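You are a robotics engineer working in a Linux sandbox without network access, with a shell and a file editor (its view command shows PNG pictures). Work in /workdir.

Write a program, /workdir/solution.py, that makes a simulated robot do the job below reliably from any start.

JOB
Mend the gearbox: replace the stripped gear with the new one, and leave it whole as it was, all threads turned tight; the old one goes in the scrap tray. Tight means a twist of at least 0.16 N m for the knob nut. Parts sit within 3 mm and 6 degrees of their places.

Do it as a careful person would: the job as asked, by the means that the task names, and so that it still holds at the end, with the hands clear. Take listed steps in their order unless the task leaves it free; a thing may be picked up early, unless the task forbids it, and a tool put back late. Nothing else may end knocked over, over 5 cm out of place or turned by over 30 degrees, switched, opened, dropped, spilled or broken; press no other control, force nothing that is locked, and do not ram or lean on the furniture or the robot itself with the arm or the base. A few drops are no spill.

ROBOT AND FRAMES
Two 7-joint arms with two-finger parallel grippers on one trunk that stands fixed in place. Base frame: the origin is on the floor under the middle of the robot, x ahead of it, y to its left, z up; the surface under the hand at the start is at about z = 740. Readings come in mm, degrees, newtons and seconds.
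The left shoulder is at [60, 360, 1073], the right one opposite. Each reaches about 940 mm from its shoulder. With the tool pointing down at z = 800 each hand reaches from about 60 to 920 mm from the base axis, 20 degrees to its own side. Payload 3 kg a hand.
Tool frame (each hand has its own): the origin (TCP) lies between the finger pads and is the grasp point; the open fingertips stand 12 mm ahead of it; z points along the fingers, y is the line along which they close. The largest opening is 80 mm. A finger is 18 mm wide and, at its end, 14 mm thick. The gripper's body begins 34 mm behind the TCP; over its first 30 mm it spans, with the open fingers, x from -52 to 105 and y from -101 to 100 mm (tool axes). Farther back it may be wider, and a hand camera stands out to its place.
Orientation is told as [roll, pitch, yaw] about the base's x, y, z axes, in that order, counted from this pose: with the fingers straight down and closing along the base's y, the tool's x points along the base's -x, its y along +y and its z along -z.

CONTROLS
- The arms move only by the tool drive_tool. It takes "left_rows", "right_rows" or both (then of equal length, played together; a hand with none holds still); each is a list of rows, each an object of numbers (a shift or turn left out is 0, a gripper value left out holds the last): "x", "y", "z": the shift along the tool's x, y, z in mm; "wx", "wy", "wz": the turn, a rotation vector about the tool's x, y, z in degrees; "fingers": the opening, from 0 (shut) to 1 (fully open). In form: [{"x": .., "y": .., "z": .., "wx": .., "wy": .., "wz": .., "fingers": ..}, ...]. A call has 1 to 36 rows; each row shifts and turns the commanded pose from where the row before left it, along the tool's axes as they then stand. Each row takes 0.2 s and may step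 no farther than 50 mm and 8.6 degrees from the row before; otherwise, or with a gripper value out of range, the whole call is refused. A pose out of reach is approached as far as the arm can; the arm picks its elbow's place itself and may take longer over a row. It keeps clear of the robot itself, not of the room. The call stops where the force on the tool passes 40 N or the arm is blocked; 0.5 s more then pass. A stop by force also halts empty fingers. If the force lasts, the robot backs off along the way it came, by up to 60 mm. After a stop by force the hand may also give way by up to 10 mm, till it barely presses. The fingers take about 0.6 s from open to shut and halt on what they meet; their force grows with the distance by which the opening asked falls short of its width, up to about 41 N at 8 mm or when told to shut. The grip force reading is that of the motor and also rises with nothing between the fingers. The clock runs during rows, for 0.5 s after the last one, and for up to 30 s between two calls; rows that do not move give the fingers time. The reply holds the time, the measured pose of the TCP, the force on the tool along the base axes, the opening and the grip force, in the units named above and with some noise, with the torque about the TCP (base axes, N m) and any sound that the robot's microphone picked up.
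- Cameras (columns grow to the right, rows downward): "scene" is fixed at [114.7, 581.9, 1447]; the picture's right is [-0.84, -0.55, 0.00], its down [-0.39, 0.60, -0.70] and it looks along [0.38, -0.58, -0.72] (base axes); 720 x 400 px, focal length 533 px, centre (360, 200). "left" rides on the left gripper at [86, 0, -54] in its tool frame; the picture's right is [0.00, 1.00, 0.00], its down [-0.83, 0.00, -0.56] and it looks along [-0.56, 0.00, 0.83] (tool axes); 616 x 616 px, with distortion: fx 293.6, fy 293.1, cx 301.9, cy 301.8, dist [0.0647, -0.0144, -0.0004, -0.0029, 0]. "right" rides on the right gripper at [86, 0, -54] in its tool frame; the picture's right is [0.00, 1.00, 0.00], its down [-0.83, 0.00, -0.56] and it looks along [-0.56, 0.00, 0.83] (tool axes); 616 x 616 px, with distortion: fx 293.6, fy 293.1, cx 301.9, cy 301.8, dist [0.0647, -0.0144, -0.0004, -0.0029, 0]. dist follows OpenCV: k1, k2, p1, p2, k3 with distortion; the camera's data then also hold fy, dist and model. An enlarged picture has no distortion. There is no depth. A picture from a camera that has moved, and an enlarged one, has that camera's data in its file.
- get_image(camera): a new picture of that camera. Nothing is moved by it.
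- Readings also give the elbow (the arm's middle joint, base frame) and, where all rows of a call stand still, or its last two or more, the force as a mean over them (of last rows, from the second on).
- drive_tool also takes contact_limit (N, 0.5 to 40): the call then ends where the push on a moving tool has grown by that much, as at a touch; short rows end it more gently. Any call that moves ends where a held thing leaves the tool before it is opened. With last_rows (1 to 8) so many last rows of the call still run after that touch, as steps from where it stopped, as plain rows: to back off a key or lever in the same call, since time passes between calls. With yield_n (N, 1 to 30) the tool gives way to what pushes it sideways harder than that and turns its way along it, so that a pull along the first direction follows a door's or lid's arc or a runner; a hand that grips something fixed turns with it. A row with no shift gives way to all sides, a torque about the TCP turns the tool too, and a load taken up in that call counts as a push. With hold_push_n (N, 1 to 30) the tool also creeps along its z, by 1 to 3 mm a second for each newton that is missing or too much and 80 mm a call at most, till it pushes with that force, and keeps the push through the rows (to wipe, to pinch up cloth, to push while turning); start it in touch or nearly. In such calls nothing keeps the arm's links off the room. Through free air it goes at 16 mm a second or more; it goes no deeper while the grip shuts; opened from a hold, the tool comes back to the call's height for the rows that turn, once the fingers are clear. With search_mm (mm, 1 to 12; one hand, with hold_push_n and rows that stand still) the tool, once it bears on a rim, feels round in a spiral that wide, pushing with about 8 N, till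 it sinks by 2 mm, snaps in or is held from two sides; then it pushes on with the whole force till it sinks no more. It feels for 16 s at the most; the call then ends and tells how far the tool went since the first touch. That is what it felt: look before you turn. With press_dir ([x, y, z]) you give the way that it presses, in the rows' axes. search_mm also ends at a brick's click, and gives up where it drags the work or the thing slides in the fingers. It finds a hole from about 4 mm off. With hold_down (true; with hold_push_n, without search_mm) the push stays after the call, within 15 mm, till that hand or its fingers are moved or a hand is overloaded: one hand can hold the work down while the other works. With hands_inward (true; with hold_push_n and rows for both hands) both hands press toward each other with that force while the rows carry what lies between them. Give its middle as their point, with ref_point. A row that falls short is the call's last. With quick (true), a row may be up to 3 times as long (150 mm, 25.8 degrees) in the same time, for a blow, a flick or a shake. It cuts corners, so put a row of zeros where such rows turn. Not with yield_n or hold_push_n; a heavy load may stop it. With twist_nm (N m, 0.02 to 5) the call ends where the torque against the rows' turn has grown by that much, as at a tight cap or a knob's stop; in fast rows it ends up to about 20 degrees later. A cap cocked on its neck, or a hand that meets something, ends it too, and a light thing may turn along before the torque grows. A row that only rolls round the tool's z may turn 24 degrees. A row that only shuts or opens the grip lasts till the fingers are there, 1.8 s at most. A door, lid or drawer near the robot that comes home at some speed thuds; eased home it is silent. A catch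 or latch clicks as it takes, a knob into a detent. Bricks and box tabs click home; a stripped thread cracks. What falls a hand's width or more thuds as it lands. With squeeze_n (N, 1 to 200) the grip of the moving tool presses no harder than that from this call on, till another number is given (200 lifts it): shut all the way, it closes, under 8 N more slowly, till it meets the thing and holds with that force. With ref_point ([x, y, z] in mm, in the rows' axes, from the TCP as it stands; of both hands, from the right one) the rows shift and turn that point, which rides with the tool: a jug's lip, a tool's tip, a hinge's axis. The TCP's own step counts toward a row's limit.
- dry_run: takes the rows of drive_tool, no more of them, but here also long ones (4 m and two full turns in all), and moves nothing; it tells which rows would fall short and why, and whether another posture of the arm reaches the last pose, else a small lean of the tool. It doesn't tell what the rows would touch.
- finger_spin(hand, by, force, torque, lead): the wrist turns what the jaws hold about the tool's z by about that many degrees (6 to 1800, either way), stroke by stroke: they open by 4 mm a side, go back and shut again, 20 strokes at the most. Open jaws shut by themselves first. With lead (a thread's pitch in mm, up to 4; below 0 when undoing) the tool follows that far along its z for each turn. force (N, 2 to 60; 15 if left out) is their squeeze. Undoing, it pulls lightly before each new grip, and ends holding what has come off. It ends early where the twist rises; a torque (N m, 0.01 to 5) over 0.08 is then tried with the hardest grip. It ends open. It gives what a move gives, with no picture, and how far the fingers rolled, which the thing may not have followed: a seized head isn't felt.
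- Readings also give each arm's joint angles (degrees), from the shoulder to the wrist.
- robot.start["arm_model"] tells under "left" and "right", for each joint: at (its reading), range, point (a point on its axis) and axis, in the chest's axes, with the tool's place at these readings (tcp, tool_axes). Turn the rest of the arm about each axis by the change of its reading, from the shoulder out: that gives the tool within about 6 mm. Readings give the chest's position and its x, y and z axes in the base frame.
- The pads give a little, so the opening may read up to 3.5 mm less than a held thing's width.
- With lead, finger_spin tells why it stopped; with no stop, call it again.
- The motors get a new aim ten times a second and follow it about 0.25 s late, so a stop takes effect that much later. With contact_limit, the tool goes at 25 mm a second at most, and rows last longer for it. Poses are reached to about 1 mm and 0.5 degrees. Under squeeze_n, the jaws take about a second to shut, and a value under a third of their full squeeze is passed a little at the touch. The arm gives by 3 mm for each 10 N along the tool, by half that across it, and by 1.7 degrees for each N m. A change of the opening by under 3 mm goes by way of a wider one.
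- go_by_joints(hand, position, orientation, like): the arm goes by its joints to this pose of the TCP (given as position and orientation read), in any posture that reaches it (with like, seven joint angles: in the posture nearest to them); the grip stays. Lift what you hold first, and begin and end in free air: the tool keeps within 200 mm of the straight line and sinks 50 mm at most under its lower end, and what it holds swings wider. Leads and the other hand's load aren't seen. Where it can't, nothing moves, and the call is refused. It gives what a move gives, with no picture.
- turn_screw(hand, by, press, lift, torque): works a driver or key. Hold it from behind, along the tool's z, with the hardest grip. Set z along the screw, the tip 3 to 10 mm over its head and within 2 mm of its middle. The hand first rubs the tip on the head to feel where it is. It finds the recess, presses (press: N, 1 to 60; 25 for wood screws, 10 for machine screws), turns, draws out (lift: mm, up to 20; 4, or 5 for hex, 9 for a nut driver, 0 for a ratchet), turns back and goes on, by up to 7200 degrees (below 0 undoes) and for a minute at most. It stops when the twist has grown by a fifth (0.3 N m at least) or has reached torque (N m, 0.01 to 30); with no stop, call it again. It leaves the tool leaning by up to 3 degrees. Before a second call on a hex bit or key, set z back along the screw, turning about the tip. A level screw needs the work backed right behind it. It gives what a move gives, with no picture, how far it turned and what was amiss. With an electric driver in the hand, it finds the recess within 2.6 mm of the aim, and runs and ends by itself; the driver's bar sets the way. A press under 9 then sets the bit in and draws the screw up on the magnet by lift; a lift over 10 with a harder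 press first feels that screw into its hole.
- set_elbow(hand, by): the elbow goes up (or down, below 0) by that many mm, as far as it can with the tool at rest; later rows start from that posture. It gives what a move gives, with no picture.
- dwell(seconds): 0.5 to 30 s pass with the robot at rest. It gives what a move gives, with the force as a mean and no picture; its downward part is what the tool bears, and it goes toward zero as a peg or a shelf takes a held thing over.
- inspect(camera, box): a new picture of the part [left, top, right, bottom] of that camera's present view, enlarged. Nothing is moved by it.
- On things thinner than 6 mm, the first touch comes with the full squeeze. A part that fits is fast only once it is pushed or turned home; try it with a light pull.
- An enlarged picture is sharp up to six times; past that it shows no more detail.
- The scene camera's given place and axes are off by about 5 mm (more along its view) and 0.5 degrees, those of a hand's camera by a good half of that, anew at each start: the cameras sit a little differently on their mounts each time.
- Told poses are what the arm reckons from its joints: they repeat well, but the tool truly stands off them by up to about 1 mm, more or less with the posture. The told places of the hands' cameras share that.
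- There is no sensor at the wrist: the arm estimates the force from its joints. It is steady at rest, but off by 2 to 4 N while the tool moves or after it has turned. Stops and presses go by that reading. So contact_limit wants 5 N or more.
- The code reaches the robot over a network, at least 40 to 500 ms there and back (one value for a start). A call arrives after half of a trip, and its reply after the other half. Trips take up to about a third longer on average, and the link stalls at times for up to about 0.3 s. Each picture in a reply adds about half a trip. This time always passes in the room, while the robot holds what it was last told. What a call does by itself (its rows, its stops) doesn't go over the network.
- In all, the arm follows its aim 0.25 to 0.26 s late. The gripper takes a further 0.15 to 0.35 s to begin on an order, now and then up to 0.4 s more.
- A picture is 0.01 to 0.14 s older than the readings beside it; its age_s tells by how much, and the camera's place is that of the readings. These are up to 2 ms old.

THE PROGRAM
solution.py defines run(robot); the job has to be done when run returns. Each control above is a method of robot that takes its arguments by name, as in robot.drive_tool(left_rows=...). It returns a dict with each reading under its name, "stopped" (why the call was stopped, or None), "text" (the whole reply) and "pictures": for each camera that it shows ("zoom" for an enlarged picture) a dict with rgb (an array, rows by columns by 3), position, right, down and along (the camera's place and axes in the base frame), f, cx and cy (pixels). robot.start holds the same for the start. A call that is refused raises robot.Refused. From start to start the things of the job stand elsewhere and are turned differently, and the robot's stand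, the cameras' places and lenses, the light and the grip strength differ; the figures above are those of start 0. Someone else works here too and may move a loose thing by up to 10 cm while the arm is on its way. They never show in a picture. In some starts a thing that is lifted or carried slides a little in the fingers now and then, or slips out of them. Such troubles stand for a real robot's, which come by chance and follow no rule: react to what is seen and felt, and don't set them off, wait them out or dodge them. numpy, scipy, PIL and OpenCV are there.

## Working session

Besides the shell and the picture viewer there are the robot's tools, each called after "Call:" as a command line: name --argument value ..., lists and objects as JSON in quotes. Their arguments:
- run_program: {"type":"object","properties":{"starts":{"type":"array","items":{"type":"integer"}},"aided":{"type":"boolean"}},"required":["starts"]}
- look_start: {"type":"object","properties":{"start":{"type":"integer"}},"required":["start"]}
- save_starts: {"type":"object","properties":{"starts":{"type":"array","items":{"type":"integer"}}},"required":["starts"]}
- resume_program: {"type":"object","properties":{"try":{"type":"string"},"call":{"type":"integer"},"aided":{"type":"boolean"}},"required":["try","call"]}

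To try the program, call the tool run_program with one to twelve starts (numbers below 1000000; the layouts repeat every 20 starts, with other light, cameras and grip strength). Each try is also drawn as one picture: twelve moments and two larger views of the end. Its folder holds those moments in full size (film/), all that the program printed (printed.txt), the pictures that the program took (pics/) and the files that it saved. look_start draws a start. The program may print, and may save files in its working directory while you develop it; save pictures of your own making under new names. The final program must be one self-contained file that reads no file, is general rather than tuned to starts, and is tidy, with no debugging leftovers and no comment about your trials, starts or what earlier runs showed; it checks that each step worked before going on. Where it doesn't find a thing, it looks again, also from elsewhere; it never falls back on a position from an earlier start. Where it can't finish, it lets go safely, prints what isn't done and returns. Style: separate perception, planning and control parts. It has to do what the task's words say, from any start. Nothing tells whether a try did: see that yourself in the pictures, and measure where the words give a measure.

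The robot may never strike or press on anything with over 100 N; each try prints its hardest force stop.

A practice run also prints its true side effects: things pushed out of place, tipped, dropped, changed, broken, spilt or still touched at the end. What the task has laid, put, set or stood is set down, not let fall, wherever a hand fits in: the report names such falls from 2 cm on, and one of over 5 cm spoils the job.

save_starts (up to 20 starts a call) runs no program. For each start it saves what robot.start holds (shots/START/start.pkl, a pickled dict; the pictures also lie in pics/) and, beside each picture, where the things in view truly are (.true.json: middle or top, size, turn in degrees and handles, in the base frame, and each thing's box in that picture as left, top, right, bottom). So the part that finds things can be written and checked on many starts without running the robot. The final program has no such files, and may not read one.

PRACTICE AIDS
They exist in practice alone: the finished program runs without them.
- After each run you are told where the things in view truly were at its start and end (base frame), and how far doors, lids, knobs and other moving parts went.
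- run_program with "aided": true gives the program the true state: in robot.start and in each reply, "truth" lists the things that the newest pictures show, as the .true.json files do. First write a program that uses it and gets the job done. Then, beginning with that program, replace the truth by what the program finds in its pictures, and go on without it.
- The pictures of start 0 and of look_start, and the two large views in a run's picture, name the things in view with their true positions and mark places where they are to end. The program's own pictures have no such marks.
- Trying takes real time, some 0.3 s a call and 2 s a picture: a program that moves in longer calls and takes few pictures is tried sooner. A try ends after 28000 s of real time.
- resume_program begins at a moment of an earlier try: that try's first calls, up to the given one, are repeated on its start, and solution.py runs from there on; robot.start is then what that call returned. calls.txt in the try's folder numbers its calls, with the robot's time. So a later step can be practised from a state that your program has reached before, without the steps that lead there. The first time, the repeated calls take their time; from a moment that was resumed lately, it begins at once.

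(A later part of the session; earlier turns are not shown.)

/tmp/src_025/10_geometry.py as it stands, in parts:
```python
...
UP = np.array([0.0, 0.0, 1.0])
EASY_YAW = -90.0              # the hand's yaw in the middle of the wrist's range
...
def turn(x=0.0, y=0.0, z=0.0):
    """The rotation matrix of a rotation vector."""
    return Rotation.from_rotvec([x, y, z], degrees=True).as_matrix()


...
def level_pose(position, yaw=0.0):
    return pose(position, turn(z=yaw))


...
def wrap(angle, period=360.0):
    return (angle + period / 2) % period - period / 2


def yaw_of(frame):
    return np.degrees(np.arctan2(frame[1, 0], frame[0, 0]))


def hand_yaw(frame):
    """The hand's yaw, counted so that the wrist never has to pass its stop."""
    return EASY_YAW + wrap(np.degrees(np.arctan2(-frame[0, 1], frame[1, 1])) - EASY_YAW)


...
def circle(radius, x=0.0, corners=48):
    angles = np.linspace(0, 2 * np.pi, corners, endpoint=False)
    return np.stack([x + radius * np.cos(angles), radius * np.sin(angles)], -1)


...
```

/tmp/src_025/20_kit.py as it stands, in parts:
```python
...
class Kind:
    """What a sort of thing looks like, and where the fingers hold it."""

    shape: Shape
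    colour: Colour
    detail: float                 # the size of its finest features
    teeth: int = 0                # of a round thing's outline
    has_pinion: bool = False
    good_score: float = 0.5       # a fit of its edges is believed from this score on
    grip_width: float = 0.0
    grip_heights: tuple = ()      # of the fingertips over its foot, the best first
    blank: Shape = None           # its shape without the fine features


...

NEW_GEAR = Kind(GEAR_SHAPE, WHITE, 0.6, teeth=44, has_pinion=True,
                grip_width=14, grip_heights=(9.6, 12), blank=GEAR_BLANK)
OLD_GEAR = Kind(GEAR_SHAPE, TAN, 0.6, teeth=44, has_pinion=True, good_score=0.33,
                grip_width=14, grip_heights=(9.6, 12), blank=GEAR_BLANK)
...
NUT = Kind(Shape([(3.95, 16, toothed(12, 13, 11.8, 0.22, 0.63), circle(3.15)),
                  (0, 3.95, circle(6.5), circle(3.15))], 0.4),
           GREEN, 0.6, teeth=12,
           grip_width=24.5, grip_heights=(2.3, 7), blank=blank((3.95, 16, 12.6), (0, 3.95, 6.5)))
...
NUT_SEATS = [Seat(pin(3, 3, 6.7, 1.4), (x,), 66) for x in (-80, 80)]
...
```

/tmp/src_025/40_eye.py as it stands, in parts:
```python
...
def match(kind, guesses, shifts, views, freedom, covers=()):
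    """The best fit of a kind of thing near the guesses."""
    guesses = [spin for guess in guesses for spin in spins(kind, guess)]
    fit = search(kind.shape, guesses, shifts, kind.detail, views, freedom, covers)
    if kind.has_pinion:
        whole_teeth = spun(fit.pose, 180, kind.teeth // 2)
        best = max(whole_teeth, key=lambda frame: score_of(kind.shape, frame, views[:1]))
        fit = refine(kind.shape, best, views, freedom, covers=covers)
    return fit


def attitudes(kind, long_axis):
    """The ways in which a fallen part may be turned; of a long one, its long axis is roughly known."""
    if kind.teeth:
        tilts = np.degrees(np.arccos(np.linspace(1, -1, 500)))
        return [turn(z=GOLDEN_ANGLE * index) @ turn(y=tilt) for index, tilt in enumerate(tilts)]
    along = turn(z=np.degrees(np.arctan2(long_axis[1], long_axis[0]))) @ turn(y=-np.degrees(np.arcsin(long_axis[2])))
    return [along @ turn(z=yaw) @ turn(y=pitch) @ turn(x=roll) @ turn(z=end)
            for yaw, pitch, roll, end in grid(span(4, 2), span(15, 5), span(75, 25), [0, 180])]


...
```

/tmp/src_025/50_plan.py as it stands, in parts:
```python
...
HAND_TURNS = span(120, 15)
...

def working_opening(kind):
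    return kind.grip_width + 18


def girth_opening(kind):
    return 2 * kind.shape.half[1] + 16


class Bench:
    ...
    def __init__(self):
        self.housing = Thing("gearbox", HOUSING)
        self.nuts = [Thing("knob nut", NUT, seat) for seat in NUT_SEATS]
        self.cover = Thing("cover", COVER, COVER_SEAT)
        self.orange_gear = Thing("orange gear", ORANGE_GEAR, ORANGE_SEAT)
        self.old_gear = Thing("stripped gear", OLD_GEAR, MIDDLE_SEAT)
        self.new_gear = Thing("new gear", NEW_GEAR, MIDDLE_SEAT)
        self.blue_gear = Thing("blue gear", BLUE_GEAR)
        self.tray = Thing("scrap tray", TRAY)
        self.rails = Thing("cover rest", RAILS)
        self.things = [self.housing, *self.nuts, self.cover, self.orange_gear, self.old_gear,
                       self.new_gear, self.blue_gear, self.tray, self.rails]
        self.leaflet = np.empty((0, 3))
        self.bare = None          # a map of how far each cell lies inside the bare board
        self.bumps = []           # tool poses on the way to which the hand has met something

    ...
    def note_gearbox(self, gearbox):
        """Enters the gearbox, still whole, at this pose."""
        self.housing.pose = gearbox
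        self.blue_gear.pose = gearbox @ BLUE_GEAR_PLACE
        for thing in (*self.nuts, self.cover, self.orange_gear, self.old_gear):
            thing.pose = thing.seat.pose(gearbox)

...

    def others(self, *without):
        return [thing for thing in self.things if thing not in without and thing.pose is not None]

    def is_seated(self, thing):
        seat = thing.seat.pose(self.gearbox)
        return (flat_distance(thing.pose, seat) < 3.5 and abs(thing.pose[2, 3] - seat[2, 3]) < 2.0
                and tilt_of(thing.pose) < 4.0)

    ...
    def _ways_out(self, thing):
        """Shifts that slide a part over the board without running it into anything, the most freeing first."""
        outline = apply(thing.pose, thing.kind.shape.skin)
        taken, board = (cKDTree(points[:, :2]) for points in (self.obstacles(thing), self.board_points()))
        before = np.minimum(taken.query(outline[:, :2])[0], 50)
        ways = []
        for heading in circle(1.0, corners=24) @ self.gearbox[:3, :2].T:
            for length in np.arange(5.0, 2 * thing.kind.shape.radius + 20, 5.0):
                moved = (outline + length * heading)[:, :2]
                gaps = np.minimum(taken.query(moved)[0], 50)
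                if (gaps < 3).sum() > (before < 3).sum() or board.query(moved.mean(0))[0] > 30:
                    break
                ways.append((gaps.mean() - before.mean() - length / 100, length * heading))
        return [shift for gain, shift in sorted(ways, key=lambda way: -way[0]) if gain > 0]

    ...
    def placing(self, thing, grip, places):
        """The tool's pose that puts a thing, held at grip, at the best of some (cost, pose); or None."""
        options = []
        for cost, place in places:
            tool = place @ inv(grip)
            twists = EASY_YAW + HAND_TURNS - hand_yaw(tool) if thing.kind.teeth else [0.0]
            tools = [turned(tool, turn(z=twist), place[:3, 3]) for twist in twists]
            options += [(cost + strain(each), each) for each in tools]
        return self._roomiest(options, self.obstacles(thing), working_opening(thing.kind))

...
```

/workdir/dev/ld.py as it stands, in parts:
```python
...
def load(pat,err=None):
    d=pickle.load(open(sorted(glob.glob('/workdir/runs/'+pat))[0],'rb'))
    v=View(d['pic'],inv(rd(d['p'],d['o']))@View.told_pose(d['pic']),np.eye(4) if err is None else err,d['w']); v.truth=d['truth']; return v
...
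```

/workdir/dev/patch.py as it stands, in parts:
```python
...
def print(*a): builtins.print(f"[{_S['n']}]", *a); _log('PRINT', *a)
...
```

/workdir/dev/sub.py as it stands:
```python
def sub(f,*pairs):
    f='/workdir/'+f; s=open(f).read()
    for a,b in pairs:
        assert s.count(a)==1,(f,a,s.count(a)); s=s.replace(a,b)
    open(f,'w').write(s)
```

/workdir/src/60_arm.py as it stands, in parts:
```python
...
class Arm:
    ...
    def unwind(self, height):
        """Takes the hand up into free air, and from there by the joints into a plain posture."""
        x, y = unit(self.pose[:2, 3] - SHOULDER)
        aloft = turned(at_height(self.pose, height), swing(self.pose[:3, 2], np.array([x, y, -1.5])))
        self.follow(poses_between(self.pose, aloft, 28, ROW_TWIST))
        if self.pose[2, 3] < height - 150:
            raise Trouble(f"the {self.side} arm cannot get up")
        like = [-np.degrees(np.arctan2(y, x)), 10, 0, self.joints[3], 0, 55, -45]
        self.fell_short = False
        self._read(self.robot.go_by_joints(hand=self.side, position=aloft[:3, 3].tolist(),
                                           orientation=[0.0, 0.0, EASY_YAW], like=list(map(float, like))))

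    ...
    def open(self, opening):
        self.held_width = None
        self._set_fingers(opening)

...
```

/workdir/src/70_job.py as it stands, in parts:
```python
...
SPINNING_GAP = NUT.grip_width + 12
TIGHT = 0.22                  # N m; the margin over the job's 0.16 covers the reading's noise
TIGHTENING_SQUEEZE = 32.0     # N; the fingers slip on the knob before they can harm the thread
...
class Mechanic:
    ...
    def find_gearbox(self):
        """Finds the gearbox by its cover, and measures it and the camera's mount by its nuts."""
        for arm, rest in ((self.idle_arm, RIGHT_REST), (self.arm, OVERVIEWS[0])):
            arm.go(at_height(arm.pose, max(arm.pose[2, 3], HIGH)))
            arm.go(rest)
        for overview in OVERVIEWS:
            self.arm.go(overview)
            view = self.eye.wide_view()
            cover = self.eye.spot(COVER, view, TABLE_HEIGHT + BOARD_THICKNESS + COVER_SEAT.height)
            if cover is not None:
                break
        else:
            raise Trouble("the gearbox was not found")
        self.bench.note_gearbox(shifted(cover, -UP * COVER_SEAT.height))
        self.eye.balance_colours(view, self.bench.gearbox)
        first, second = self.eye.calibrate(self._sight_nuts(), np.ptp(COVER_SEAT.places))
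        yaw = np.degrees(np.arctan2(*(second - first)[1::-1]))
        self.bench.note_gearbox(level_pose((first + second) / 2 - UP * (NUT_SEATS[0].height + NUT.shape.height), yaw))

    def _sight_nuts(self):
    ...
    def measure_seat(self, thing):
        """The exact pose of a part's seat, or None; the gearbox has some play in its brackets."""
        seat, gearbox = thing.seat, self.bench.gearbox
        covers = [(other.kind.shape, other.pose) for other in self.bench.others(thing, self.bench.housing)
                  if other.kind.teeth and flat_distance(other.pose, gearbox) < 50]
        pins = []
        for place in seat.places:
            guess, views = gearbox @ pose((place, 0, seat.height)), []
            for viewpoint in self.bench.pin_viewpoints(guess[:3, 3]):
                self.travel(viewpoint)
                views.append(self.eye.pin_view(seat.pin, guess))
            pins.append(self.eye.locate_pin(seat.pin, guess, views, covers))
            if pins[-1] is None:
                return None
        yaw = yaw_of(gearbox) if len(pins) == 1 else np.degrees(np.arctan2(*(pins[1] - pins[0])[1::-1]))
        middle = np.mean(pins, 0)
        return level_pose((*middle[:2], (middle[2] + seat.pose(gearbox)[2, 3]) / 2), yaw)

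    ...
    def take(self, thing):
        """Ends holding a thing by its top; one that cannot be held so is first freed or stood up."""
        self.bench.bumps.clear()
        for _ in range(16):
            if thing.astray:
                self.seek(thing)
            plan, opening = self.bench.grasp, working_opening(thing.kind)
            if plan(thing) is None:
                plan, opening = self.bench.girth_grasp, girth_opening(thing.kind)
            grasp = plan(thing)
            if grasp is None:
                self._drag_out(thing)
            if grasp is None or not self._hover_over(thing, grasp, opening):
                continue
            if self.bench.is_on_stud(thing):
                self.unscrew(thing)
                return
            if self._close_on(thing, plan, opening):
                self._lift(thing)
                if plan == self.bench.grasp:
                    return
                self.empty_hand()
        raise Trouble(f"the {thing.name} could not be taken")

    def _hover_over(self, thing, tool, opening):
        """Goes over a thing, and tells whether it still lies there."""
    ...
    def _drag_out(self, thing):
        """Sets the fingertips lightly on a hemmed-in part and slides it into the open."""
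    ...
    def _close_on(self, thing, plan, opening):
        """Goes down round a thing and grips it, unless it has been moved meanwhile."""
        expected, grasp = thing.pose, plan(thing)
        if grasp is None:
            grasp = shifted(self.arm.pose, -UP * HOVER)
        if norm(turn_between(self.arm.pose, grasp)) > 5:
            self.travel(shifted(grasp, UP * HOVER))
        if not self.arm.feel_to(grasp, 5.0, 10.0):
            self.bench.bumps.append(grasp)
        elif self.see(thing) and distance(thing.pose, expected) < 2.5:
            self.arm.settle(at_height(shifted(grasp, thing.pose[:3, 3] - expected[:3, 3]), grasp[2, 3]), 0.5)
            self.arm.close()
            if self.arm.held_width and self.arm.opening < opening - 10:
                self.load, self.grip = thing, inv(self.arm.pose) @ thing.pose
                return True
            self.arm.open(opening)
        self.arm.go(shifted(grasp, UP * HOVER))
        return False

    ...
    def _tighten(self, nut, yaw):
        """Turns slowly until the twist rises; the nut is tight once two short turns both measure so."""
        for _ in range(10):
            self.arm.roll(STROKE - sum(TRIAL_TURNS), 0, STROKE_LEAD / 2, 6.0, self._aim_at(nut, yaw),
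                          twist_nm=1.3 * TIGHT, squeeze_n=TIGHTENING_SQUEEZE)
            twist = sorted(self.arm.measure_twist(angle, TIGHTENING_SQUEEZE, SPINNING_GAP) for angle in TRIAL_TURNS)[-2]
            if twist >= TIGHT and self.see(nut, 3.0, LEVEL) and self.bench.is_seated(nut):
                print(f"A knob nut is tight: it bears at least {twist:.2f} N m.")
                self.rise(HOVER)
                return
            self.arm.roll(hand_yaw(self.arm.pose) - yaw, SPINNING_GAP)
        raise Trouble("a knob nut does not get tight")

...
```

```bash
cd /workdir; python - <<'EOF'
exec(open('dev/sub.py').read())
sub('src/70_job.py',("TIGHT = 0.22 ","TIGHT = 0.26 "),("twist_nm=1.3 * TIGHT","twist_nm=TIGHT"))
EOF
for s in 40 41 42 43 44 45 46 47 48 49; do echo -n "$s NEW: "; grep "FIT.*NEW_GEAR" runs/025_start$s/log.txt | sed -E 's/.* y([-0-9.]+) t.* s([0-9.]+).*/\1/' | tr '\n' ' '; echo -n " OLD: "; grep "FIT.*OLD_GEAR" runs/025_start$s/log.txt | head -3| sed -E 's/.* y([-0-9.]+) t.* s([0-9.]+).*/\1/' | tr '\n' ' '; echo -n " OR: "; grep "FIT.*ORANGE" runs/025_start$s/log.txt | sed -n '1p;$p'| sed -E 's/.* y([-0-9.]+) t.* s([0-9.]+).*/\1/' | tr '\n' ' '; python - <<EOF
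import json,glob
for f in glob.glob('shots/$((s-40))/pics/*scene*.true.json'):
    d=json.load(open(f)); d=d if isinstance(d,list) else d.get('things',d)
    print('true',[t.get('yaw') for t in d if t['name']=='new gear'])
EOF
done
```

```text
40 NEW: -21.2 -71.9 -10.9 -33.3 -36.3 -36.4 -36.4 -11.8 -11.6 -36.4 -11.7 -11.6 -11.7 -11.7 -11.7 -36.4  OLD: -30.6 -30.6 -31.0  OR: -95.1 -97.6 true [-96.0]
41 NEW: 66.8 68.0 27.9 32.8 -72.3 -72.3 -72.3 -47.6 -48.0 -48.0 -47.9 -47.9 -48.0  OLD: -30.3 -30.3 -30.0  OR: -88.5 -88.4 true [-132.0]
42 NEW: -52.6 -11.9 -64.7 33   FIT examine<spot<survey NEW_GEAR [249.59, -63.39, 751.8] y-0.2 t0.0 s-0.01 cpu0.3 -90.5 -65.9 -65.9 -90.9 -91.1 -91.1 -91.2 -91.1 -91.4 -93.4 -94.0 -94.0 -69.5  OLD: -6.4 -31.0 -31.3  OR: -88.2 -88.4 true [30.0]
43 NEW: 70.2 -23.1 2.1 -0.5 5.0 5.0 29.5 29.7 -0.4 -0.4 -0.4 -0.3 -24.9  OLD: -31.9 -32.0 -8.6  OR: -89.0 -89.8 true [122.0]
44 NEW: -85.6 -54.4 80.4 -11.6 47.4 47.3 71.9 71.9 71.7 71.8 71.8 47.0 46.5 46.3 46.9  OLD: -5.6 -30.2 -30.2  OR: -95.3 -95.6 true [168.0]
45 NEW: -65.9 -50.5 -85.1 -85.1 -85.1 -60.3 -144.7 -145.2 -145.2 -145.2 -145.0 -145.0 -145.0 -144.9  OLD: -7.0 -31.6 -7.0  OR: -89.3 -89.6 true [-145.0]
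46 NEW: -4.5 -4.5 -4.5 -4.3 -109.6 -109.5 -109.9 -109.9 -109.8 -109.8 -109.8 -109.8 -109.3  OLD: -30.8 -30.8 -30.8  OR: -95.4 -95.0 true [116.0]
47 NEW: 46.1 19.7 -20.7 -20.7 -20.7 -20.5 -20.5 -20.5 -20.5 -20.5 -20.5 -20.4 -20.4 -20.4 -20.2 -20.2 -20.3 -20.3 -20.2 -20.2 -20.0 -20.0 -19.8 -19.8 -19.8 -19.8 -19.8 -19.7 -19.7 -19.9 -19.9 -19.8 -19.8 -19.5 -19.5 -19.4 -19.4 -19.4 -19.4 -19.3 -19.3 -19.3 -19.2 -19.0 -18.9 -18.2 -18.2 -18.1 -18.1 -18.1 -18.1 -18.1 -18.1 -17.3 -17.3 -17.0 -16.5 -16.5 -16.4 -16.4 -16.4 -16.3  OLD: -5.7 -30.2 -30.9  OR: -95.3 -90.6 true [-81.0]
48 NEW: -59.4 0.0 -57.5 -32.9 -57.5 -57.8 -132.7 -132.7 -132.7 -132.8 -132.8 -132.8  OLD: -6.5 -31.1 -31.2  OR: -88.8 -89.8 true [-117.0]
49 NEW: 57.0 55.3 -0.4 -25.0 -25.0 -24.8 -25.1 -25.0 -0.4 -24.9 -24.8 -24.8 -0.2  OLD: -30.4 -5.7 -30.8  OR: -87.7 -86.0 true [95.0]
```

```bash
cd /workdir; python - <<'EOF'
exec(open('dev/sub.py').read())
sub('src/20_kit.py',("    has_pinion: bool = False\n","    pinion_teeth: int = 0\n"),
("WHITE, 0.6, teeth=44, has_pinion=True,","WHITE, 0.6, teeth=44, pinion_teeth=14,"),
("TAN, 0.6, teeth=44, has_pinion=True,","TAN, 0.6, teeth=44, pinion_teeth=14,"))
sub('src/40_eye.py',("if kind.has_pinion:","if kind.pinion_teeth:"))
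sub('src/50_plan.py',
('''def working_opening(kind):''','''def whole_teeth(kind, angles):
    """The nearest angles by which a toothed part can be turned and still mesh as before."""
    for teeth in filter(None, (kind.pinion_teeth, kind.teeth)):
        angles = angles - wrap(angles, 360 / teeth)
    return angles


def working_opening(kind):'''),
("twists = EASY_YAW + HAND_TURNS - hand_yaw(tool) if thing.kind.teeth else [0.0]",
 "twists = whole_teeth(thing.kind, EASY_YAW + HAND_TURNS - hand_yaw(tool)) if thing.kind.teeth else [0.0]"),
("        self.bumps = [] ","        self.mesh = {}            # for each seat, the yaw at which a part was first taken from it\n        self.bumps = [] "),
('''    def others(self, *without):''','''    def note_mesh(self, thing):
        if self.is_seated(thing):
            self.mesh.setdefault(thing.seat, yaw_of(thing.pose))

    def others(self, *without):'''))
sub('src/70_job.py',
('''        yaw = yaw_of(gearbox) if len(pins) == 1 else np.degrees(np.arctan2(*(pins[1] - pins[0])[1::-1]))
''','''        yaw = heading(pins[1] - pins[0]) if len(pins) > 1 else self.bench.mesh.get(seat, 0.0)
'''),
('''        yaw = np.degrees(np.arctan2(*(second - first)[1::-1]))
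        self.bench.note_gearbox(level_pose((first + second) / 2 - UP * (NUT_SEATS[0].height + NUT.shape.height), yaw))
''','''        foot = (first + second) / 2 - UP * (NUT_SEATS[0].height + NUT.shape.height)
        self.bench.note_gearbox(level_pose(foot, heading(second - first)))
'''),
('''            plan, opening = self.bench.grasp, working_opening(thing.kind)
            if plan(thing) is None:
                plan, opening = self.bench.girth_grasp, girth_opening(thing.kind)
            grasp = plan(thing)
            if grasp is None:
                self._drag_out(thing)
            if grasp is None or not self._hover_over(thing, grasp, opening):
                continue
''','''            for plan, opening in ways:
                grasp = plan(thing)
                if grasp is not None:
                    break
            else:
                self._drag_out(thing)
                continue
            if not self._hover_over(thing, grasp, opening):
                continue
'''),
('''        self.bench.bumps.clear()
''','''        ways = [(self.bench.grasp, working_opening(thing.kind)), (self.bench.girth_grasp, girth_opening(thing.kind))]
        self.bench.bumps.clear()
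'''),
('''                self.load, self.grip = thing, inv(self.arm.pose) @ thing.pose
                return True''','''                self.load, self.grip = thing, inv(self.arm.pose) @ thing.pose
                self.bench.note_mesh(thing)
                return True'''))
sub('src/10_geometry.py',('''def yaw_of(frame):
    return np.degrees(np.arctan2(frame[1, 0], frame[0, 0]))
''','''def heading(vector):
    return np.degrees(np.arctan2(vector[1], vector[0]))


def yaw_of(frame):
    return heading(frame[:, 0])
'''))
sub('src/40_eye.py',("turn(z=np.degrees(np.arctan2(long_axis[1], long_axis[0])))","turn(z=heading(long_axis))"))
sub('src/60_arm.py',("-np.degrees(np.arctan2(y, x))","-heading((x, y))"))
sub('src/50_plan.py',("for heading in circle(1.0","for direction in circle(1.0"),("(outline + length * heading)","(outline + length * direction)"),("length / 100, length * heading)","length / 100, length * direction)"))
EOF
grep -n heading src/*.py; ./build.sh dev/patch.py; awk 'length>120{print FILENAME":"FNR": "length}' src/*.py
```

```text
src/10_geometry.py:68:def heading(vector):
src/10_geometry.py:73:    return heading(frame[:, 0])
src/40_eye.py:60:    along = turn(z=heading(long_axis)) @ turn(y=-np.degrees(np.arcsin(long_axis[2])))
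src/60_arm.py:80:        like = [-heading((x, y)), 10, 0, self.joints[3], 0, 55, -45]
src/70_job.py:60:        self.bench.note_gearbox(level_pose(foot, heading(second - first)))
src/70_job.py:157:        yaw = heading(pins[1] - pins[0]) if len(pins) > 1 else self.bench.mesh.get(seat, 0.0)
[0] ok 0.5
1975 solution.py
src/30_fit.py:177: 121
src/40_eye.py:68: 123
src/50_plan.py:254: 122
```

Call:
run_program --starts '[50,51,52,53,54,55,56,57,58,59]'

```text
start 50: the program ran to its end; ended at 882 s after 568 calls; force stops 0; side effects: none; picture: runs/032_start50/film.png
truly, at the start (base frame, mm): blue gear middle [513.0, 224.0, 789.0], turned -90.0 degrees; new gear middle [532.0, 453.0, 759.0], turned 45.0 degrees; orange gear middle [513.0, 164.0, 812.0], turned -90.0 degrees; gearbox cover middle [513.0, 200.0, 813.0], turned -90.0 degrees; knob nut middle [513.0, 280.0, 824.0], turned -90.0 degrees; knob nut middle [513.0, 120.0, 824.0], turned -90.0 degrees; stripped gear middle [513.0, 195.0, 799.0], turned -90.0 degrees; scrap tray top [566.0, 41.0, 754.0], turned -1.0 degrees; scrap tray middle [566.0, 41.0, 763.0], turned -1.0 degrees; gearbox base middle [513.0, 200.0, 786.0], turned -90.0 degrees; gearbox repair board middle [478.0, 200.0, 751.0], turned -90.0 degrees; gearbox leaflet middle [759.0, 246.0, 873.0], turned -93.0 degrees
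truly, at the end (base frame, mm): blue gear middle [514.0, 223.0, 789.0], turned -90.0 degrees; new gear middle [514.0, 194.0, 799.0], turned 41.0 degrees; orange gear middle [514.0, 163.0, 812.0], turned -68.0 degrees; gearbox cover middle [514.0, 199.0, 813.0], turned -90.0 degrees; knob nut middle [514.0, 279.0, 824.0], turned -108.0 degrees; knob nut middle [513.0, 119.0, 824.0], turned -113.0 degrees; stripped gear middle [565.0, 48.0, 763.0], turned -110.0 degrees; scrap tray top [566.0, 40.0, 754.0], turned -1.0 degrees; gearbox base middle [514.0, 199.0, 786.0], turned -90.0 degrees; gearbox repair board middle [479.0, 199.0, 751.0], turned -90.0 degrees; gearbox leaflet middle [759.0, 246.0, 873.0], turned -93.0 degrees; scrap tray middle [566.0, 40.0, 763.0], turned -1.0 degrees; black patch lead middle [598.0, -543.0, 743.0]; red patch lead middle [598.0, -688.0, 743.0]; black patch plug middle [699.0, -498.0, 746.0], turned -90.0 degrees
[179] Trying again to take out the orange gear: it slipped out of the fingers.
[404] A knob nut is tight: it bears at least 0.32 N m.
[556] A knob nut is tight: it bears at least 0.28 N m.
[566] The gearbox is mended, and the stripped gear lies in the scrap tray.

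start 51: the program ran to its end; ended at 736 s after 515 calls; force stops 0; side effects: none; picture: runs/032_start51/film.png
truly, at the start (base frame, mm): blue gear middle [563.0, 124.0, 789.0], turned -90.0 degrees; new gear middle [615.0, 295.0, 759.0], turned -132.0 degrees; orange gear middle [563.0, 64.0, 812.0], turned -90.0 degrees; gearbox cover middle [563.0, 100.0, 813.0], turned -90.0 degrees; knob nut middle [563.0, 180.0, 824.0], turned -90.0 degrees; knob nut middle [563.0, 20.0, 824.0], turned -90.0 degrees; stripped gear middle [563.0, 95.0, 799.0], turned -90.0 degrees; scrap tray top [578.0, -135.0, 754.0], turned -90.0 degrees; scrap tray middle [578.0, -135.0, 763.0], turned -90.0 degrees; gearbox base middle [563.0, 100.0, 786.0], turned -90.0 degrees; gearbox repair board middle [528.0, 100.0, 751.0], turned -90.0 degrees; gearbox leaflet middle [805.0, 125.0, 873.0], turned -87.0 degrees
truly, at the end (base frame, mm): blue gear middle [563.0, 125.0, 789.0], turned -90.0 degrees; new gear middle [563.0, 96.0, 799.0], turned -164.0 degrees; orange gear middle [563.0, 65.0, 812.0], turned -90.0 degrees; gearbox cover middle [563.0, 101.0, 813.0], turned -90.0 degrees; knob nut middle [563.0, 181.0, 824.0], turned 34.0 degrees; knob nut middle [563.0, 21.0, 824.0], turned -29.0 degrees; stripped gear middle [577.0, -134.0, 763.0], turned -101.0 degrees; scrap tray top [578.0, -135.0, 754.0], turned -90.0 degrees; gearbox base middle [563.0, 101.0, 786.0], turned -90.0 degrees; gearbox repair board middle [528.0, 100.0, 751.0], turned -90.0 degrees; gearbox leaflet middle [805.0, 125.0, 873.0], turned -87.0 degrees; scrap tray middle [578.0, -135.0, 763.0], turned -90.0 degrees; black patch lead middle [649.0, -643.0, 743.0]
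[84] Trying again to take off the first knob nut: it slipped out of the fingers.
[404] A knob nut is tight: it bears at least 0.36 N m.
[503] A knob nut is tight: it bears at least 0.44 N m.
[513] The gearbox is mended, and the stripped gear lies in the scrap tray.

start 52: the program ran to its end; ended at 877 s after 515 calls; force stops 0; side effects: none; picture: runs/032_start52/film.png
truly, at the start (base frame, mm): blue gear middle [463.0, 124.0, 789.0], turned -90.0 degrees; new gear middle [558.0, 78.0, 759.0], turned -121.0 degrees; orange gear middle [463.0, 64.0, 812.0], turned -90.0 degrees; gearbox cover middle [463.0, 100.0, 813.0], turned -90.0 degrees; knob nut middle [463.0, 180.0, 824.0], turned -90.0 degrees; knob nut middle [463.0, 20.0, 824.0], turned -90.0 degrees; stripped gear middle [463.0, 95.0, 799.0], turned -90.0 degrees; scrap tray top [457.0, -71.0, 754.0], turned -12.0 degrees; scrap tray middle [457.0, -71.0, 763.0], turned -12.0 degrees; gearbox leaflet middle [716.0, 83.0, 873.0], turned -92.0 degrees; gearbox base middle [463.0, 100.0, 786.0], turned -90.0 degrees; controller leaflet middle [932.0, -205.0, 873.0], turned -90.0 degrees; gearbox repair board middle [428.0, 100.0, 751.0], turned -90.0 degrees
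truly, at the end (base frame, mm): blue gear middle [463.0, 123.0, 789.0], turned -90.0 degrees; new gear middle [463.0, 94.0, 799.0], turned 171.0 degrees; orange gear middle [463.0, 63.0, 812.0], turned -91.0 degrees; gearbox cover middle [462.0, 98.0, 813.0], turned -90.0 degrees; knob nut middle [463.0, 179.0, 824.0], turned -17.0 degrees; knob nut middle [463.0, 19.0, 824.0], turned -28.0 degrees; stripped gear middle [457.0, -71.0, 763.0], turned -121.0 degrees; scrap tray top [457.0, -72.0, 754.0], turned -12.0 degrees; gearbox base middle [463.0, 99.0, 786.0], turned -90.0 degrees; gearbox repair board middle [428.0, 99.0, 751.0], turned -90.0 degrees; gearbox leaflet middle [716.0, 83.0, 873.0], turned -92.0 degrees; scrap tray middle [457.0, -72.0, 763.0], turned -12.0 degrees; black patch lead middle [548.0, -643.0, 743.0]; black patch plug middle [649.0, -598.0, 746.0], turned -90.0 degrees
[392] A knob nut is tight: it bears at least 0.29 N m.
[503] A knob nut is tight: it bears at least 0.33 N m.
[513] The gearbox is mended, and the stripped gear lies in the scrap tray.

start 53: the program ran to its end; ended at 781 s after 534 calls; force stops 0; side effects: none; picture: runs/032_start53/film.png
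truly, at the start (base frame, mm): blue gear middle [513.0, 124.0, 789.0], turned -90.0 degrees; new gear middle [516.0, 350.0, 759.0], turned 123.0 degrees; orange gear middle [513.0, 64.0, 812.0], turned -90.0 degrees; gearbox cover middle [513.0, 100.0, 813.0], turned -90.0 degrees; knob nut middle [513.0, 180.0, 824.0], turned -90.0 degrees; knob nut middle [513.0, 20.0, 824.0], turned -90.0 degrees; stripped gear middle [513.0, 95.0, 799.0], turned -90.0 degrees; scrap tray top [528.0, -135.0, 754.0], turned -90.0 degrees; scrap tray middle [528.0, -135.0, 763.0], turned -90.0 degrees; gearbox leaflet middle [759.0, 68.0, 873.0], turned -90.0 degrees; gearbox base middle [513.0, 100.0, 786.0], turned -90.0 degrees; controller leaflet middle [982.0, -205.0, 873.0], turned -90.0 degrees; gearbox repair board middle [478.0, 100.0, 751.0], turned -90.0 degrees
truly, at the end (base frame, mm): blue gear middle [513.0, 124.0, 789.0], turned -90.0 degrees; new gear middle [512.0, 96.0, 799.0], turned 105.0 degrees; orange gear middle [513.0, 65.0, 812.0], turned -95.0 degrees; gearbox cover middle [512.0, 101.0, 813.0], turned -90.0 degrees; knob nut middle [513.0, 180.0, 824.0], turned -112.0 degrees; knob nut middle [512.0, 20.0, 824.0], turned -115.0 degrees; stripped gear middle [526.0, -135.0, 763.0], turned -101.0 degrees; scrap tray top [528.0, -135.0, 754.0], turned -90.0 degrees; gearbox base middle [513.0, 100.0, 786.0], turned -90.0 degrees; gearbox repair board middle [478.0, 100.0, 751.0], turned -90.0 degrees; gearbox leaflet middle [759.0, 68.0, 873.0], turned -90.0 degrees; scrap tray middle [528.0, -135.0, 763.0], turned -90.0 degrees; black patch lead middle [599.0, -643.0, 743.0]
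[85] Trying again to take off the first knob nut: it slipped out of the fingers.
[300] Trying again to put the cover back: it slipped out of the fingers.
[438] A knob nut is tight: it bears at least 0.28 N m.
[522] A knob nut is tight: it bears at least 0.42 N m.
[532] The gearbox is mended, and the stripped gear lies in the scrap tray.

start 54: the program ran to its end; ended at 816 s after 489 calls; force stops 0; side effects: none; picture: runs/032_start54/film.png
truly, at the start (base frame, mm): blue gear middle [563.0, 24.0, 789.0], turned -90.0 degrees; new gear middle [544.0, 216.0, 759.0], turned -45.0 degrees; orange gear middle [563.0, -36.0, 812.0], turned -90.0 degrees; gearbox cover middle [563.0, 0.0, 813.0], turned -90.0 degrees; knob nut middle [563.0, 80.0, 824.0], turned -90.0 degrees; knob nut middle [563.0, -80.0, 824.0], turned -90.0 degrees; stripped gear middle [563.0, -5.0, 799.0], turned -90.0 degrees; scrap tray top [578.0, -235.0, 754.0], turned -90.0 degrees; gearbox base middle [563.0, 0.0, 786.0], turned -90.0 degrees; gearbox repair board middle [528.0, 0.0, 751.0], turned -90.0 degrees; scrap tray middle [578.0, -235.0, 763.0], turned -90.0 degrees; gearbox leaflet middle [807.0, 6.0, 873.0], turned -91.0 degrees
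truly, at the end (base frame, mm): blue gear middle [563.0, 25.0, 789.0], turned -90.0 degrees; new gear middle [563.0, -4.0, 799.0], turned -41.0 degrees; orange gear middle [562.0, -35.0, 812.0], turned -91.0 degrees; gearbox cover middle [563.0, 1.0, 813.0], turned -90.0 degrees; knob nut middle [563.0, 81.0, 824.0], turned -55.0 degrees; knob nut middle [562.0, -79.0, 824.0], turned -51.0 degrees; stripped gear middle [563.0, -206.0, 763.0], turned -125.0 degrees; scrap tray top [578.0, -235.0, 754.0], turned -90.0 degrees; gearbox base middle [563.0, 1.0, 786.0], turned -90.0 degrees; gearbox repair board middle [528.0, 0.0, 751.0], turned -90.0 degrees; gearbox leaflet middle [807.0, 6.0, 873.0], turned -91.0 degrees; scrap tray middle [578.0, -235.0, 763.0], turned -90.0 degrees
[395] A knob nut is tight: it bears at least 0.44 N m.
[477] A knob nut is tight: it bears at least 0.37 N m.
[487] The gearbox is mended, and the stripped gear lies in the scrap tray.

start 55: the program ran to its end; ended at 671 s after 472 calls; force stops 0; side effects: none; picture: runs/032_start55/film.png
truly, at the start (base frame, mm): blue gear middle [563.0, 174.0, 789.0], turned -90.0 degrees; new gear middle [499.0, 350.0, 759.0], turned -153.0 degrees; orange gear middle [563.0, 114.0, 812.0], turned -90.0 degrees; gearbox cover middle [563.0, 150.0, 813.0], turned -90.0 degrees; knob nut middle [563.0, 230.0, 824.0], turned -90.0 degrees; knob nut middle [563.0, 70.0, 824.0], turned -90.0 degrees; stripped gear middle [563.0, 145.0, 799.0], turned -90.0 degrees; scrap tray top [578.0, -85.0, 754.0], turned -90.0 degrees; gearbox base middle [563.0, 150.0, 786.0], turned -90.0 degrees; gearbox repair board middle [528.0, 150.0, 751.0], turned -90.0 degrees;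 scrap tray middle [578.0, -85.0, 763.0], turned -90.0 degrees; gearbox leaflet middle [813.0, 136.0, 873.0], turned -90.0 degrees
truly, at the end (base frame, mm): blue gear middle [563.0, 173.0, 789.0], turned -91.0 degrees; new gear middle [562.0, 144.0, 799.0], turned -165.0 degrees; orange gear middle [562.0, 113.0, 812.0], turned -91.0 degrees; gearbox cover middle [562.0, 150.0, 813.0], turned -90.0 degrees; knob nut middle [563.0, 229.0, 824.0], turned -14.0 degrees; knob nut middle [562.0, 69.0, 824.0], turned -61.0 degrees; stripped gear middle [578.0, -85.0, 763.0], turned -101.0 degrees; scrap tray top [578.0, -85.0, 754.0], turned -90.0 degrees; gearbox base middle [563.0, 149.0, 786.0], turned -90.0 degrees; gearbox repair board middle [528.0, 150.0, 751.0], turned -90.0 degrees; gearbox leaflet middle [813.0, 136.0, 873.0], turned -90.0 degrees; scrap tray middle [578.0, -85.0, 763.0], turned -90.0 degrees; black patch lead middle [649.0, -593.0, 743.0]
[379] A knob nut is tight: it bears at least 0.29 N m.
[460] A knob nut is tight: it bears at least 0.46 N m.
[470] The gearbox is mended, and the stripped gear lies in the scrap tray.

start 56: the program ran to its end; ended at 769 s after 480 calls; force stops 0; side effects: none; picture: runs/032_start56/film.png
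truly, at the start (base frame, mm): blue gear middle [513.0, 24.0, 789.0], turned -90.0 degrees; new gear middle [550.0, 216.0, 759.0], turned -108.0 degrees; orange gear middle [513.0, -36.0, 812.0], turned -90.0 degrees; gearbox cover middle [513.0, 0.0, 813.0], turned -90.0 degrees; knob nut middle [513.0, 80.0, 824.0], turned -90.0 degrees; knob nut middle [513.0, -80.0, 824.0], turned -90.0 degrees; stripped gear middle [513.0, -5.0, 799.0], turned -90.0 degrees; scrap tray top [528.0, -235.0, 754.0], turned -90.0 degrees; gearbox leaflet middle [744.0, 116.0, 873.0], turned -89.0 degrees; scrap tray middle [528.0, -235.0, 763.0], turned -90.0 degrees; gearbox base middle [513.0, 0.0, 786.0], turned -90.0 degrees; gearbox repair board middle [478.0, 0.0, 751.0], turned -90.0 degrees
truly, at the end (base frame, mm): blue gear middle [513.0, 23.0, 789.0], turned -90.0 degrees; new gear middle [513.0, -6.0, 799.0], turned -116.0 degrees; orange gear middle [513.0, -37.0, 812.0], turned -91.0 degrees; gearbox cover middle [513.0, -1.0, 813.0], turned -90.0 degrees; knob nut middle [513.0, 79.0, 824.0], turned -27.0 degrees; knob nut middle [512.0, -81.0, 824.0], turned -26.0 degrees; stripped gear middle [529.0, -236.0, 763.0], turned -101.0 degrees; scrap tray top [528.0, -236.0, 754.0], turned -90.0 degrees; gearbox base middle [513.0, -1.0, 786.0], turned -90.0 degrees; gearbox repair board middle [478.0, -1.0, 751.0], turned -90.0 degrees; gearbox leaflet middle [744.0, 116.0, 873.0], turned -89.0 degrees; scrap tray middle [528.0, -236.0, 763.0], turned -90.0 degrees
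[390] A knob nut is tight: it bears at least 0.58 N m.
[468] A knob nut is tight: it bears at least 0.55 N m.
[478] The gearbox is mended, and the stripped gear lies in the scrap tray.

start 57: the program ran to its end; ended at 781 s after 500 calls; force stops 0; side effects: none; picture: runs/032_start57/film.png
truly, at the start (base frame, mm): blue gear middle [463.0, 124.0, 789.0], turned -90.0 degrees; new gear middle [553.0, 90.0, 759.0], turned -77.0 degrees; orange gear middle [463.0, 64.0, 812.0], turned -90.0 degrees; gearbox cover middle [463.0, 100.0, 813.0], turned -90.0 degrees; knob nut middle [463.0, 180.0, 824.0], turned -90.0 degrees; knob nut middle [463.0, 20.0, 824.0], turned -90.0 degrees; stripped gear middle [463.0, 95.0, 799.0], turned -90.0 degrees; scrap tray top [478.0, -135.0, 754.0], turned -90.0 degrees; scrap tray middle [478.0, -135.0, 763.0], turned -90.0 degrees; gearbox leaflet middle [707.0, 134.0, 873.0], turned -88.0 degrees; gearbox base middle [463.0, 100.0, 786.0], turned -90.0 degrees; gearbox repair board middle [428.0, 100.0, 751.0], turned -90.0 degrees; controller leaflet middle [932.0, -205.0, 873.0], turned -90.0 degrees
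truly, at the end (base frame, mm): blue gear middle [463.0, 125.0, 789.0], turned -90.0 degrees; new gear middle [463.0, 96.0, 799.0], turned -172.0 degrees; orange gear middle [463.0, 65.0, 812.0], turned -92.0 degrees; gearbox cover middle [463.0, 101.0, 813.0], turned -90.0 degrees; knob nut middle [464.0, 180.0, 824.0], turned -61.0 degrees; knob nut middle [463.0, 20.0, 824.0], turned -57.0 degrees; stripped gear middle [478.0, -135.0, 763.0], turned -101.0 degrees; scrap tray top [478.0, -135.0, 754.0], turned -90.0 degrees; gearbox base middle [463.0, 100.0, 786.0], turned -90.0 degrees; gearbox repair board middle [428.0, 100.0, 751.0], turned -90.0 degrees; gearbox leaflet middle [707.0, 134.0, 873.0], turned -88.0 degrees; scrap tray middle [478.0, -135.0, 763.0], turned -90.0 degrees; black patch lead middle [548.0, -643.0, 743.0]; black patch plug middle [649.0, -598.0, 746.0], turned -90.0 degrees
[399] A knob nut is tight: it bears at least 0.43 N m.
[488] A knob nut is tight: it bears at least 0.45 N m.
[498] The gearbox is mended, and the stripped gear lies in the scrap tray.

start 58: the program ran to its end; ended at 697 s after 473 calls; force stops 0; side effects: none; picture: runs/032_start58/film.png
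truly, at the start (base frame, mm): blue gear middle [513.0, 74.0, 789.0], turned -90.0 degrees; new gear middle [414.0, 206.0, 759.0], turned -153.0 degrees; orange gear middle [513.0, 14.0, 812.0], turned -90.0 degrees; gearbox cover middle [513.0, 50.0, 813.0], turned -90.0 degrees; knob nut middle [513.0, 130.0, 824.0], turned -90.0 degrees; knob nut middle [513.0, -30.0, 824.0], turned -90.0 degrees; stripped gear middle [513.0, 45.0, 799.0], turned -90.0 degrees; scrap tray top [530.0, -128.0, 754.0], turned 101.0 degrees; scrap tray middle [530.0, -128.0, 763.0], turned 101.0 degrees; gearbox base middle [513.0, 50.0, 786.0], turned -90.0 degrees; gearbox repair board middle [478.0, 50.0, 751.0], turned -90.0 degrees; gearbox leaflet middle [756.0, 15.0, 873.0], turned -92.0 degrees
truly, at the end (base frame, mm): blue gear middle [513.0, 73.0, 789.0], turned -90.0 degrees; new gear middle [513.0, 44.0, 799.0], turned -165.0 degrees; orange gear middle [513.0, 13.0, 812.0], turned -91.0 degrees; gearbox cover middle [513.0, 48.0, 813.0], turned -90.0 degrees; knob nut middle [513.0, 129.0, 824.0], turned -26.0 degrees; knob nut middle [513.0, -31.0, 824.0], turned -21.0 degrees; stripped gear middle [529.0, -129.0, 763.0], turned -115.0 degrees; scrap tray top [530.0, -129.0, 754.0], turned 101.0 degrees; gearbox base middle [513.0, 49.0, 786.0], turned -90.0 degrees; gearbox repair board middle [478.0, 49.0, 751.0], turned -90.0 degrees; gearbox leaflet middle [756.0, 15.0, 873.0], turned -92.0 degrees; scrap tray middle [530.0, -129.0, 763.0], turned 101.0 degrees; black patch lead middle [598.0, -693.0, 743.0]
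[388] A knob nut is tight: it bears at least 0.32 N m.
[461] A knob nut is tight: it bears at least 0.32 N m.
[471] The gearbox is mended, and the stripped gear lies in the scrap tray.

start 59: the program ran to its end; ended at 876 s after 519 calls; force stops 0; side effects: none; picture: runs/032_start59/film.png
truly, at the start (base frame, mm): blue gear middle [513.0, 74.0, 789.0], turned -90.0 degrees; new gear middle [576.0, 226.0, 759.0], turned 60.0 degrees; orange gear middle [513.0, 14.0, 812.0], turned -90.0 degrees; gearbox cover middle [513.0, 50.0, 813.0], turned -90.0 degrees; knob nut middle [513.0, 130.0, 824.0], turned -90.0 degrees; knob nut middle [513.0, -30.0, 824.0], turned -90.0 degrees; stripped gear middle [513.0, 45.0, 799.0], turned -90.0 degrees; scrap tray top [528.0, -185.0, 754.0], turned -90.0 degrees; scrap tray middle [528.0, -185.0, 763.0], turned -90.0 degrees; gearbox leaflet middle [757.0, 118.0, 873.0], turned -89.0 degrees; gearbox base middle [513.0, 50.0, 786.0], turned -90.0 degrees; controller leaflet middle [982.0, -255.0, 873.0], turned -90.0 degrees; gearbox repair board middle [478.0, 50.0, 751.0], turned -90.0 degrees
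truly, at the end (base frame, mm): blue gear middle [513.0, 73.0, 789.0], turned -90.0 degrees; new gear middle [513.0, 44.0, 799.0], turned -12.0 degrees; orange gear middle [513.0, 13.0, 812.0], turned -97.0 degrees; gearbox cover middle [512.0, 49.0, 813.0], turned -90.0 degrees; knob nut middle [513.0, 129.0, 824.0], turned -58.0 degrees; knob nut middle [512.0, -31.0, 824.0], turned -62.0 degrees; stripped gear middle [527.0, -186.0, 763.0], turned -100.0 degrees; scrap tray top [528.0, -186.0, 754.0], turned -90.0 degrees; gearbox base middle [513.0, 49.0, 786.0], turned -90.0 degrees; gearbox repair board middle [478.0, 49.0, 751.0], turned -90.0 degrees; gearbox leaflet middle [757.0, 118.0, 873.0], turned -89.0 degrees; scrap tray middle [528.0, -186.0, 763.0], turned -90.0 degrees; black patch lead middle [598.0, -693.0, 743.0]
[279] Trying again to put the cover back: it slipped out of the fingers.
[423] A knob nut is tight: it bears at least 0.45 N m.
[507] A knob nut is tight: it bears at least 0.39 N m.
[517] The gearbox is mended, and the stripped gear lies in the scrap tray.
```

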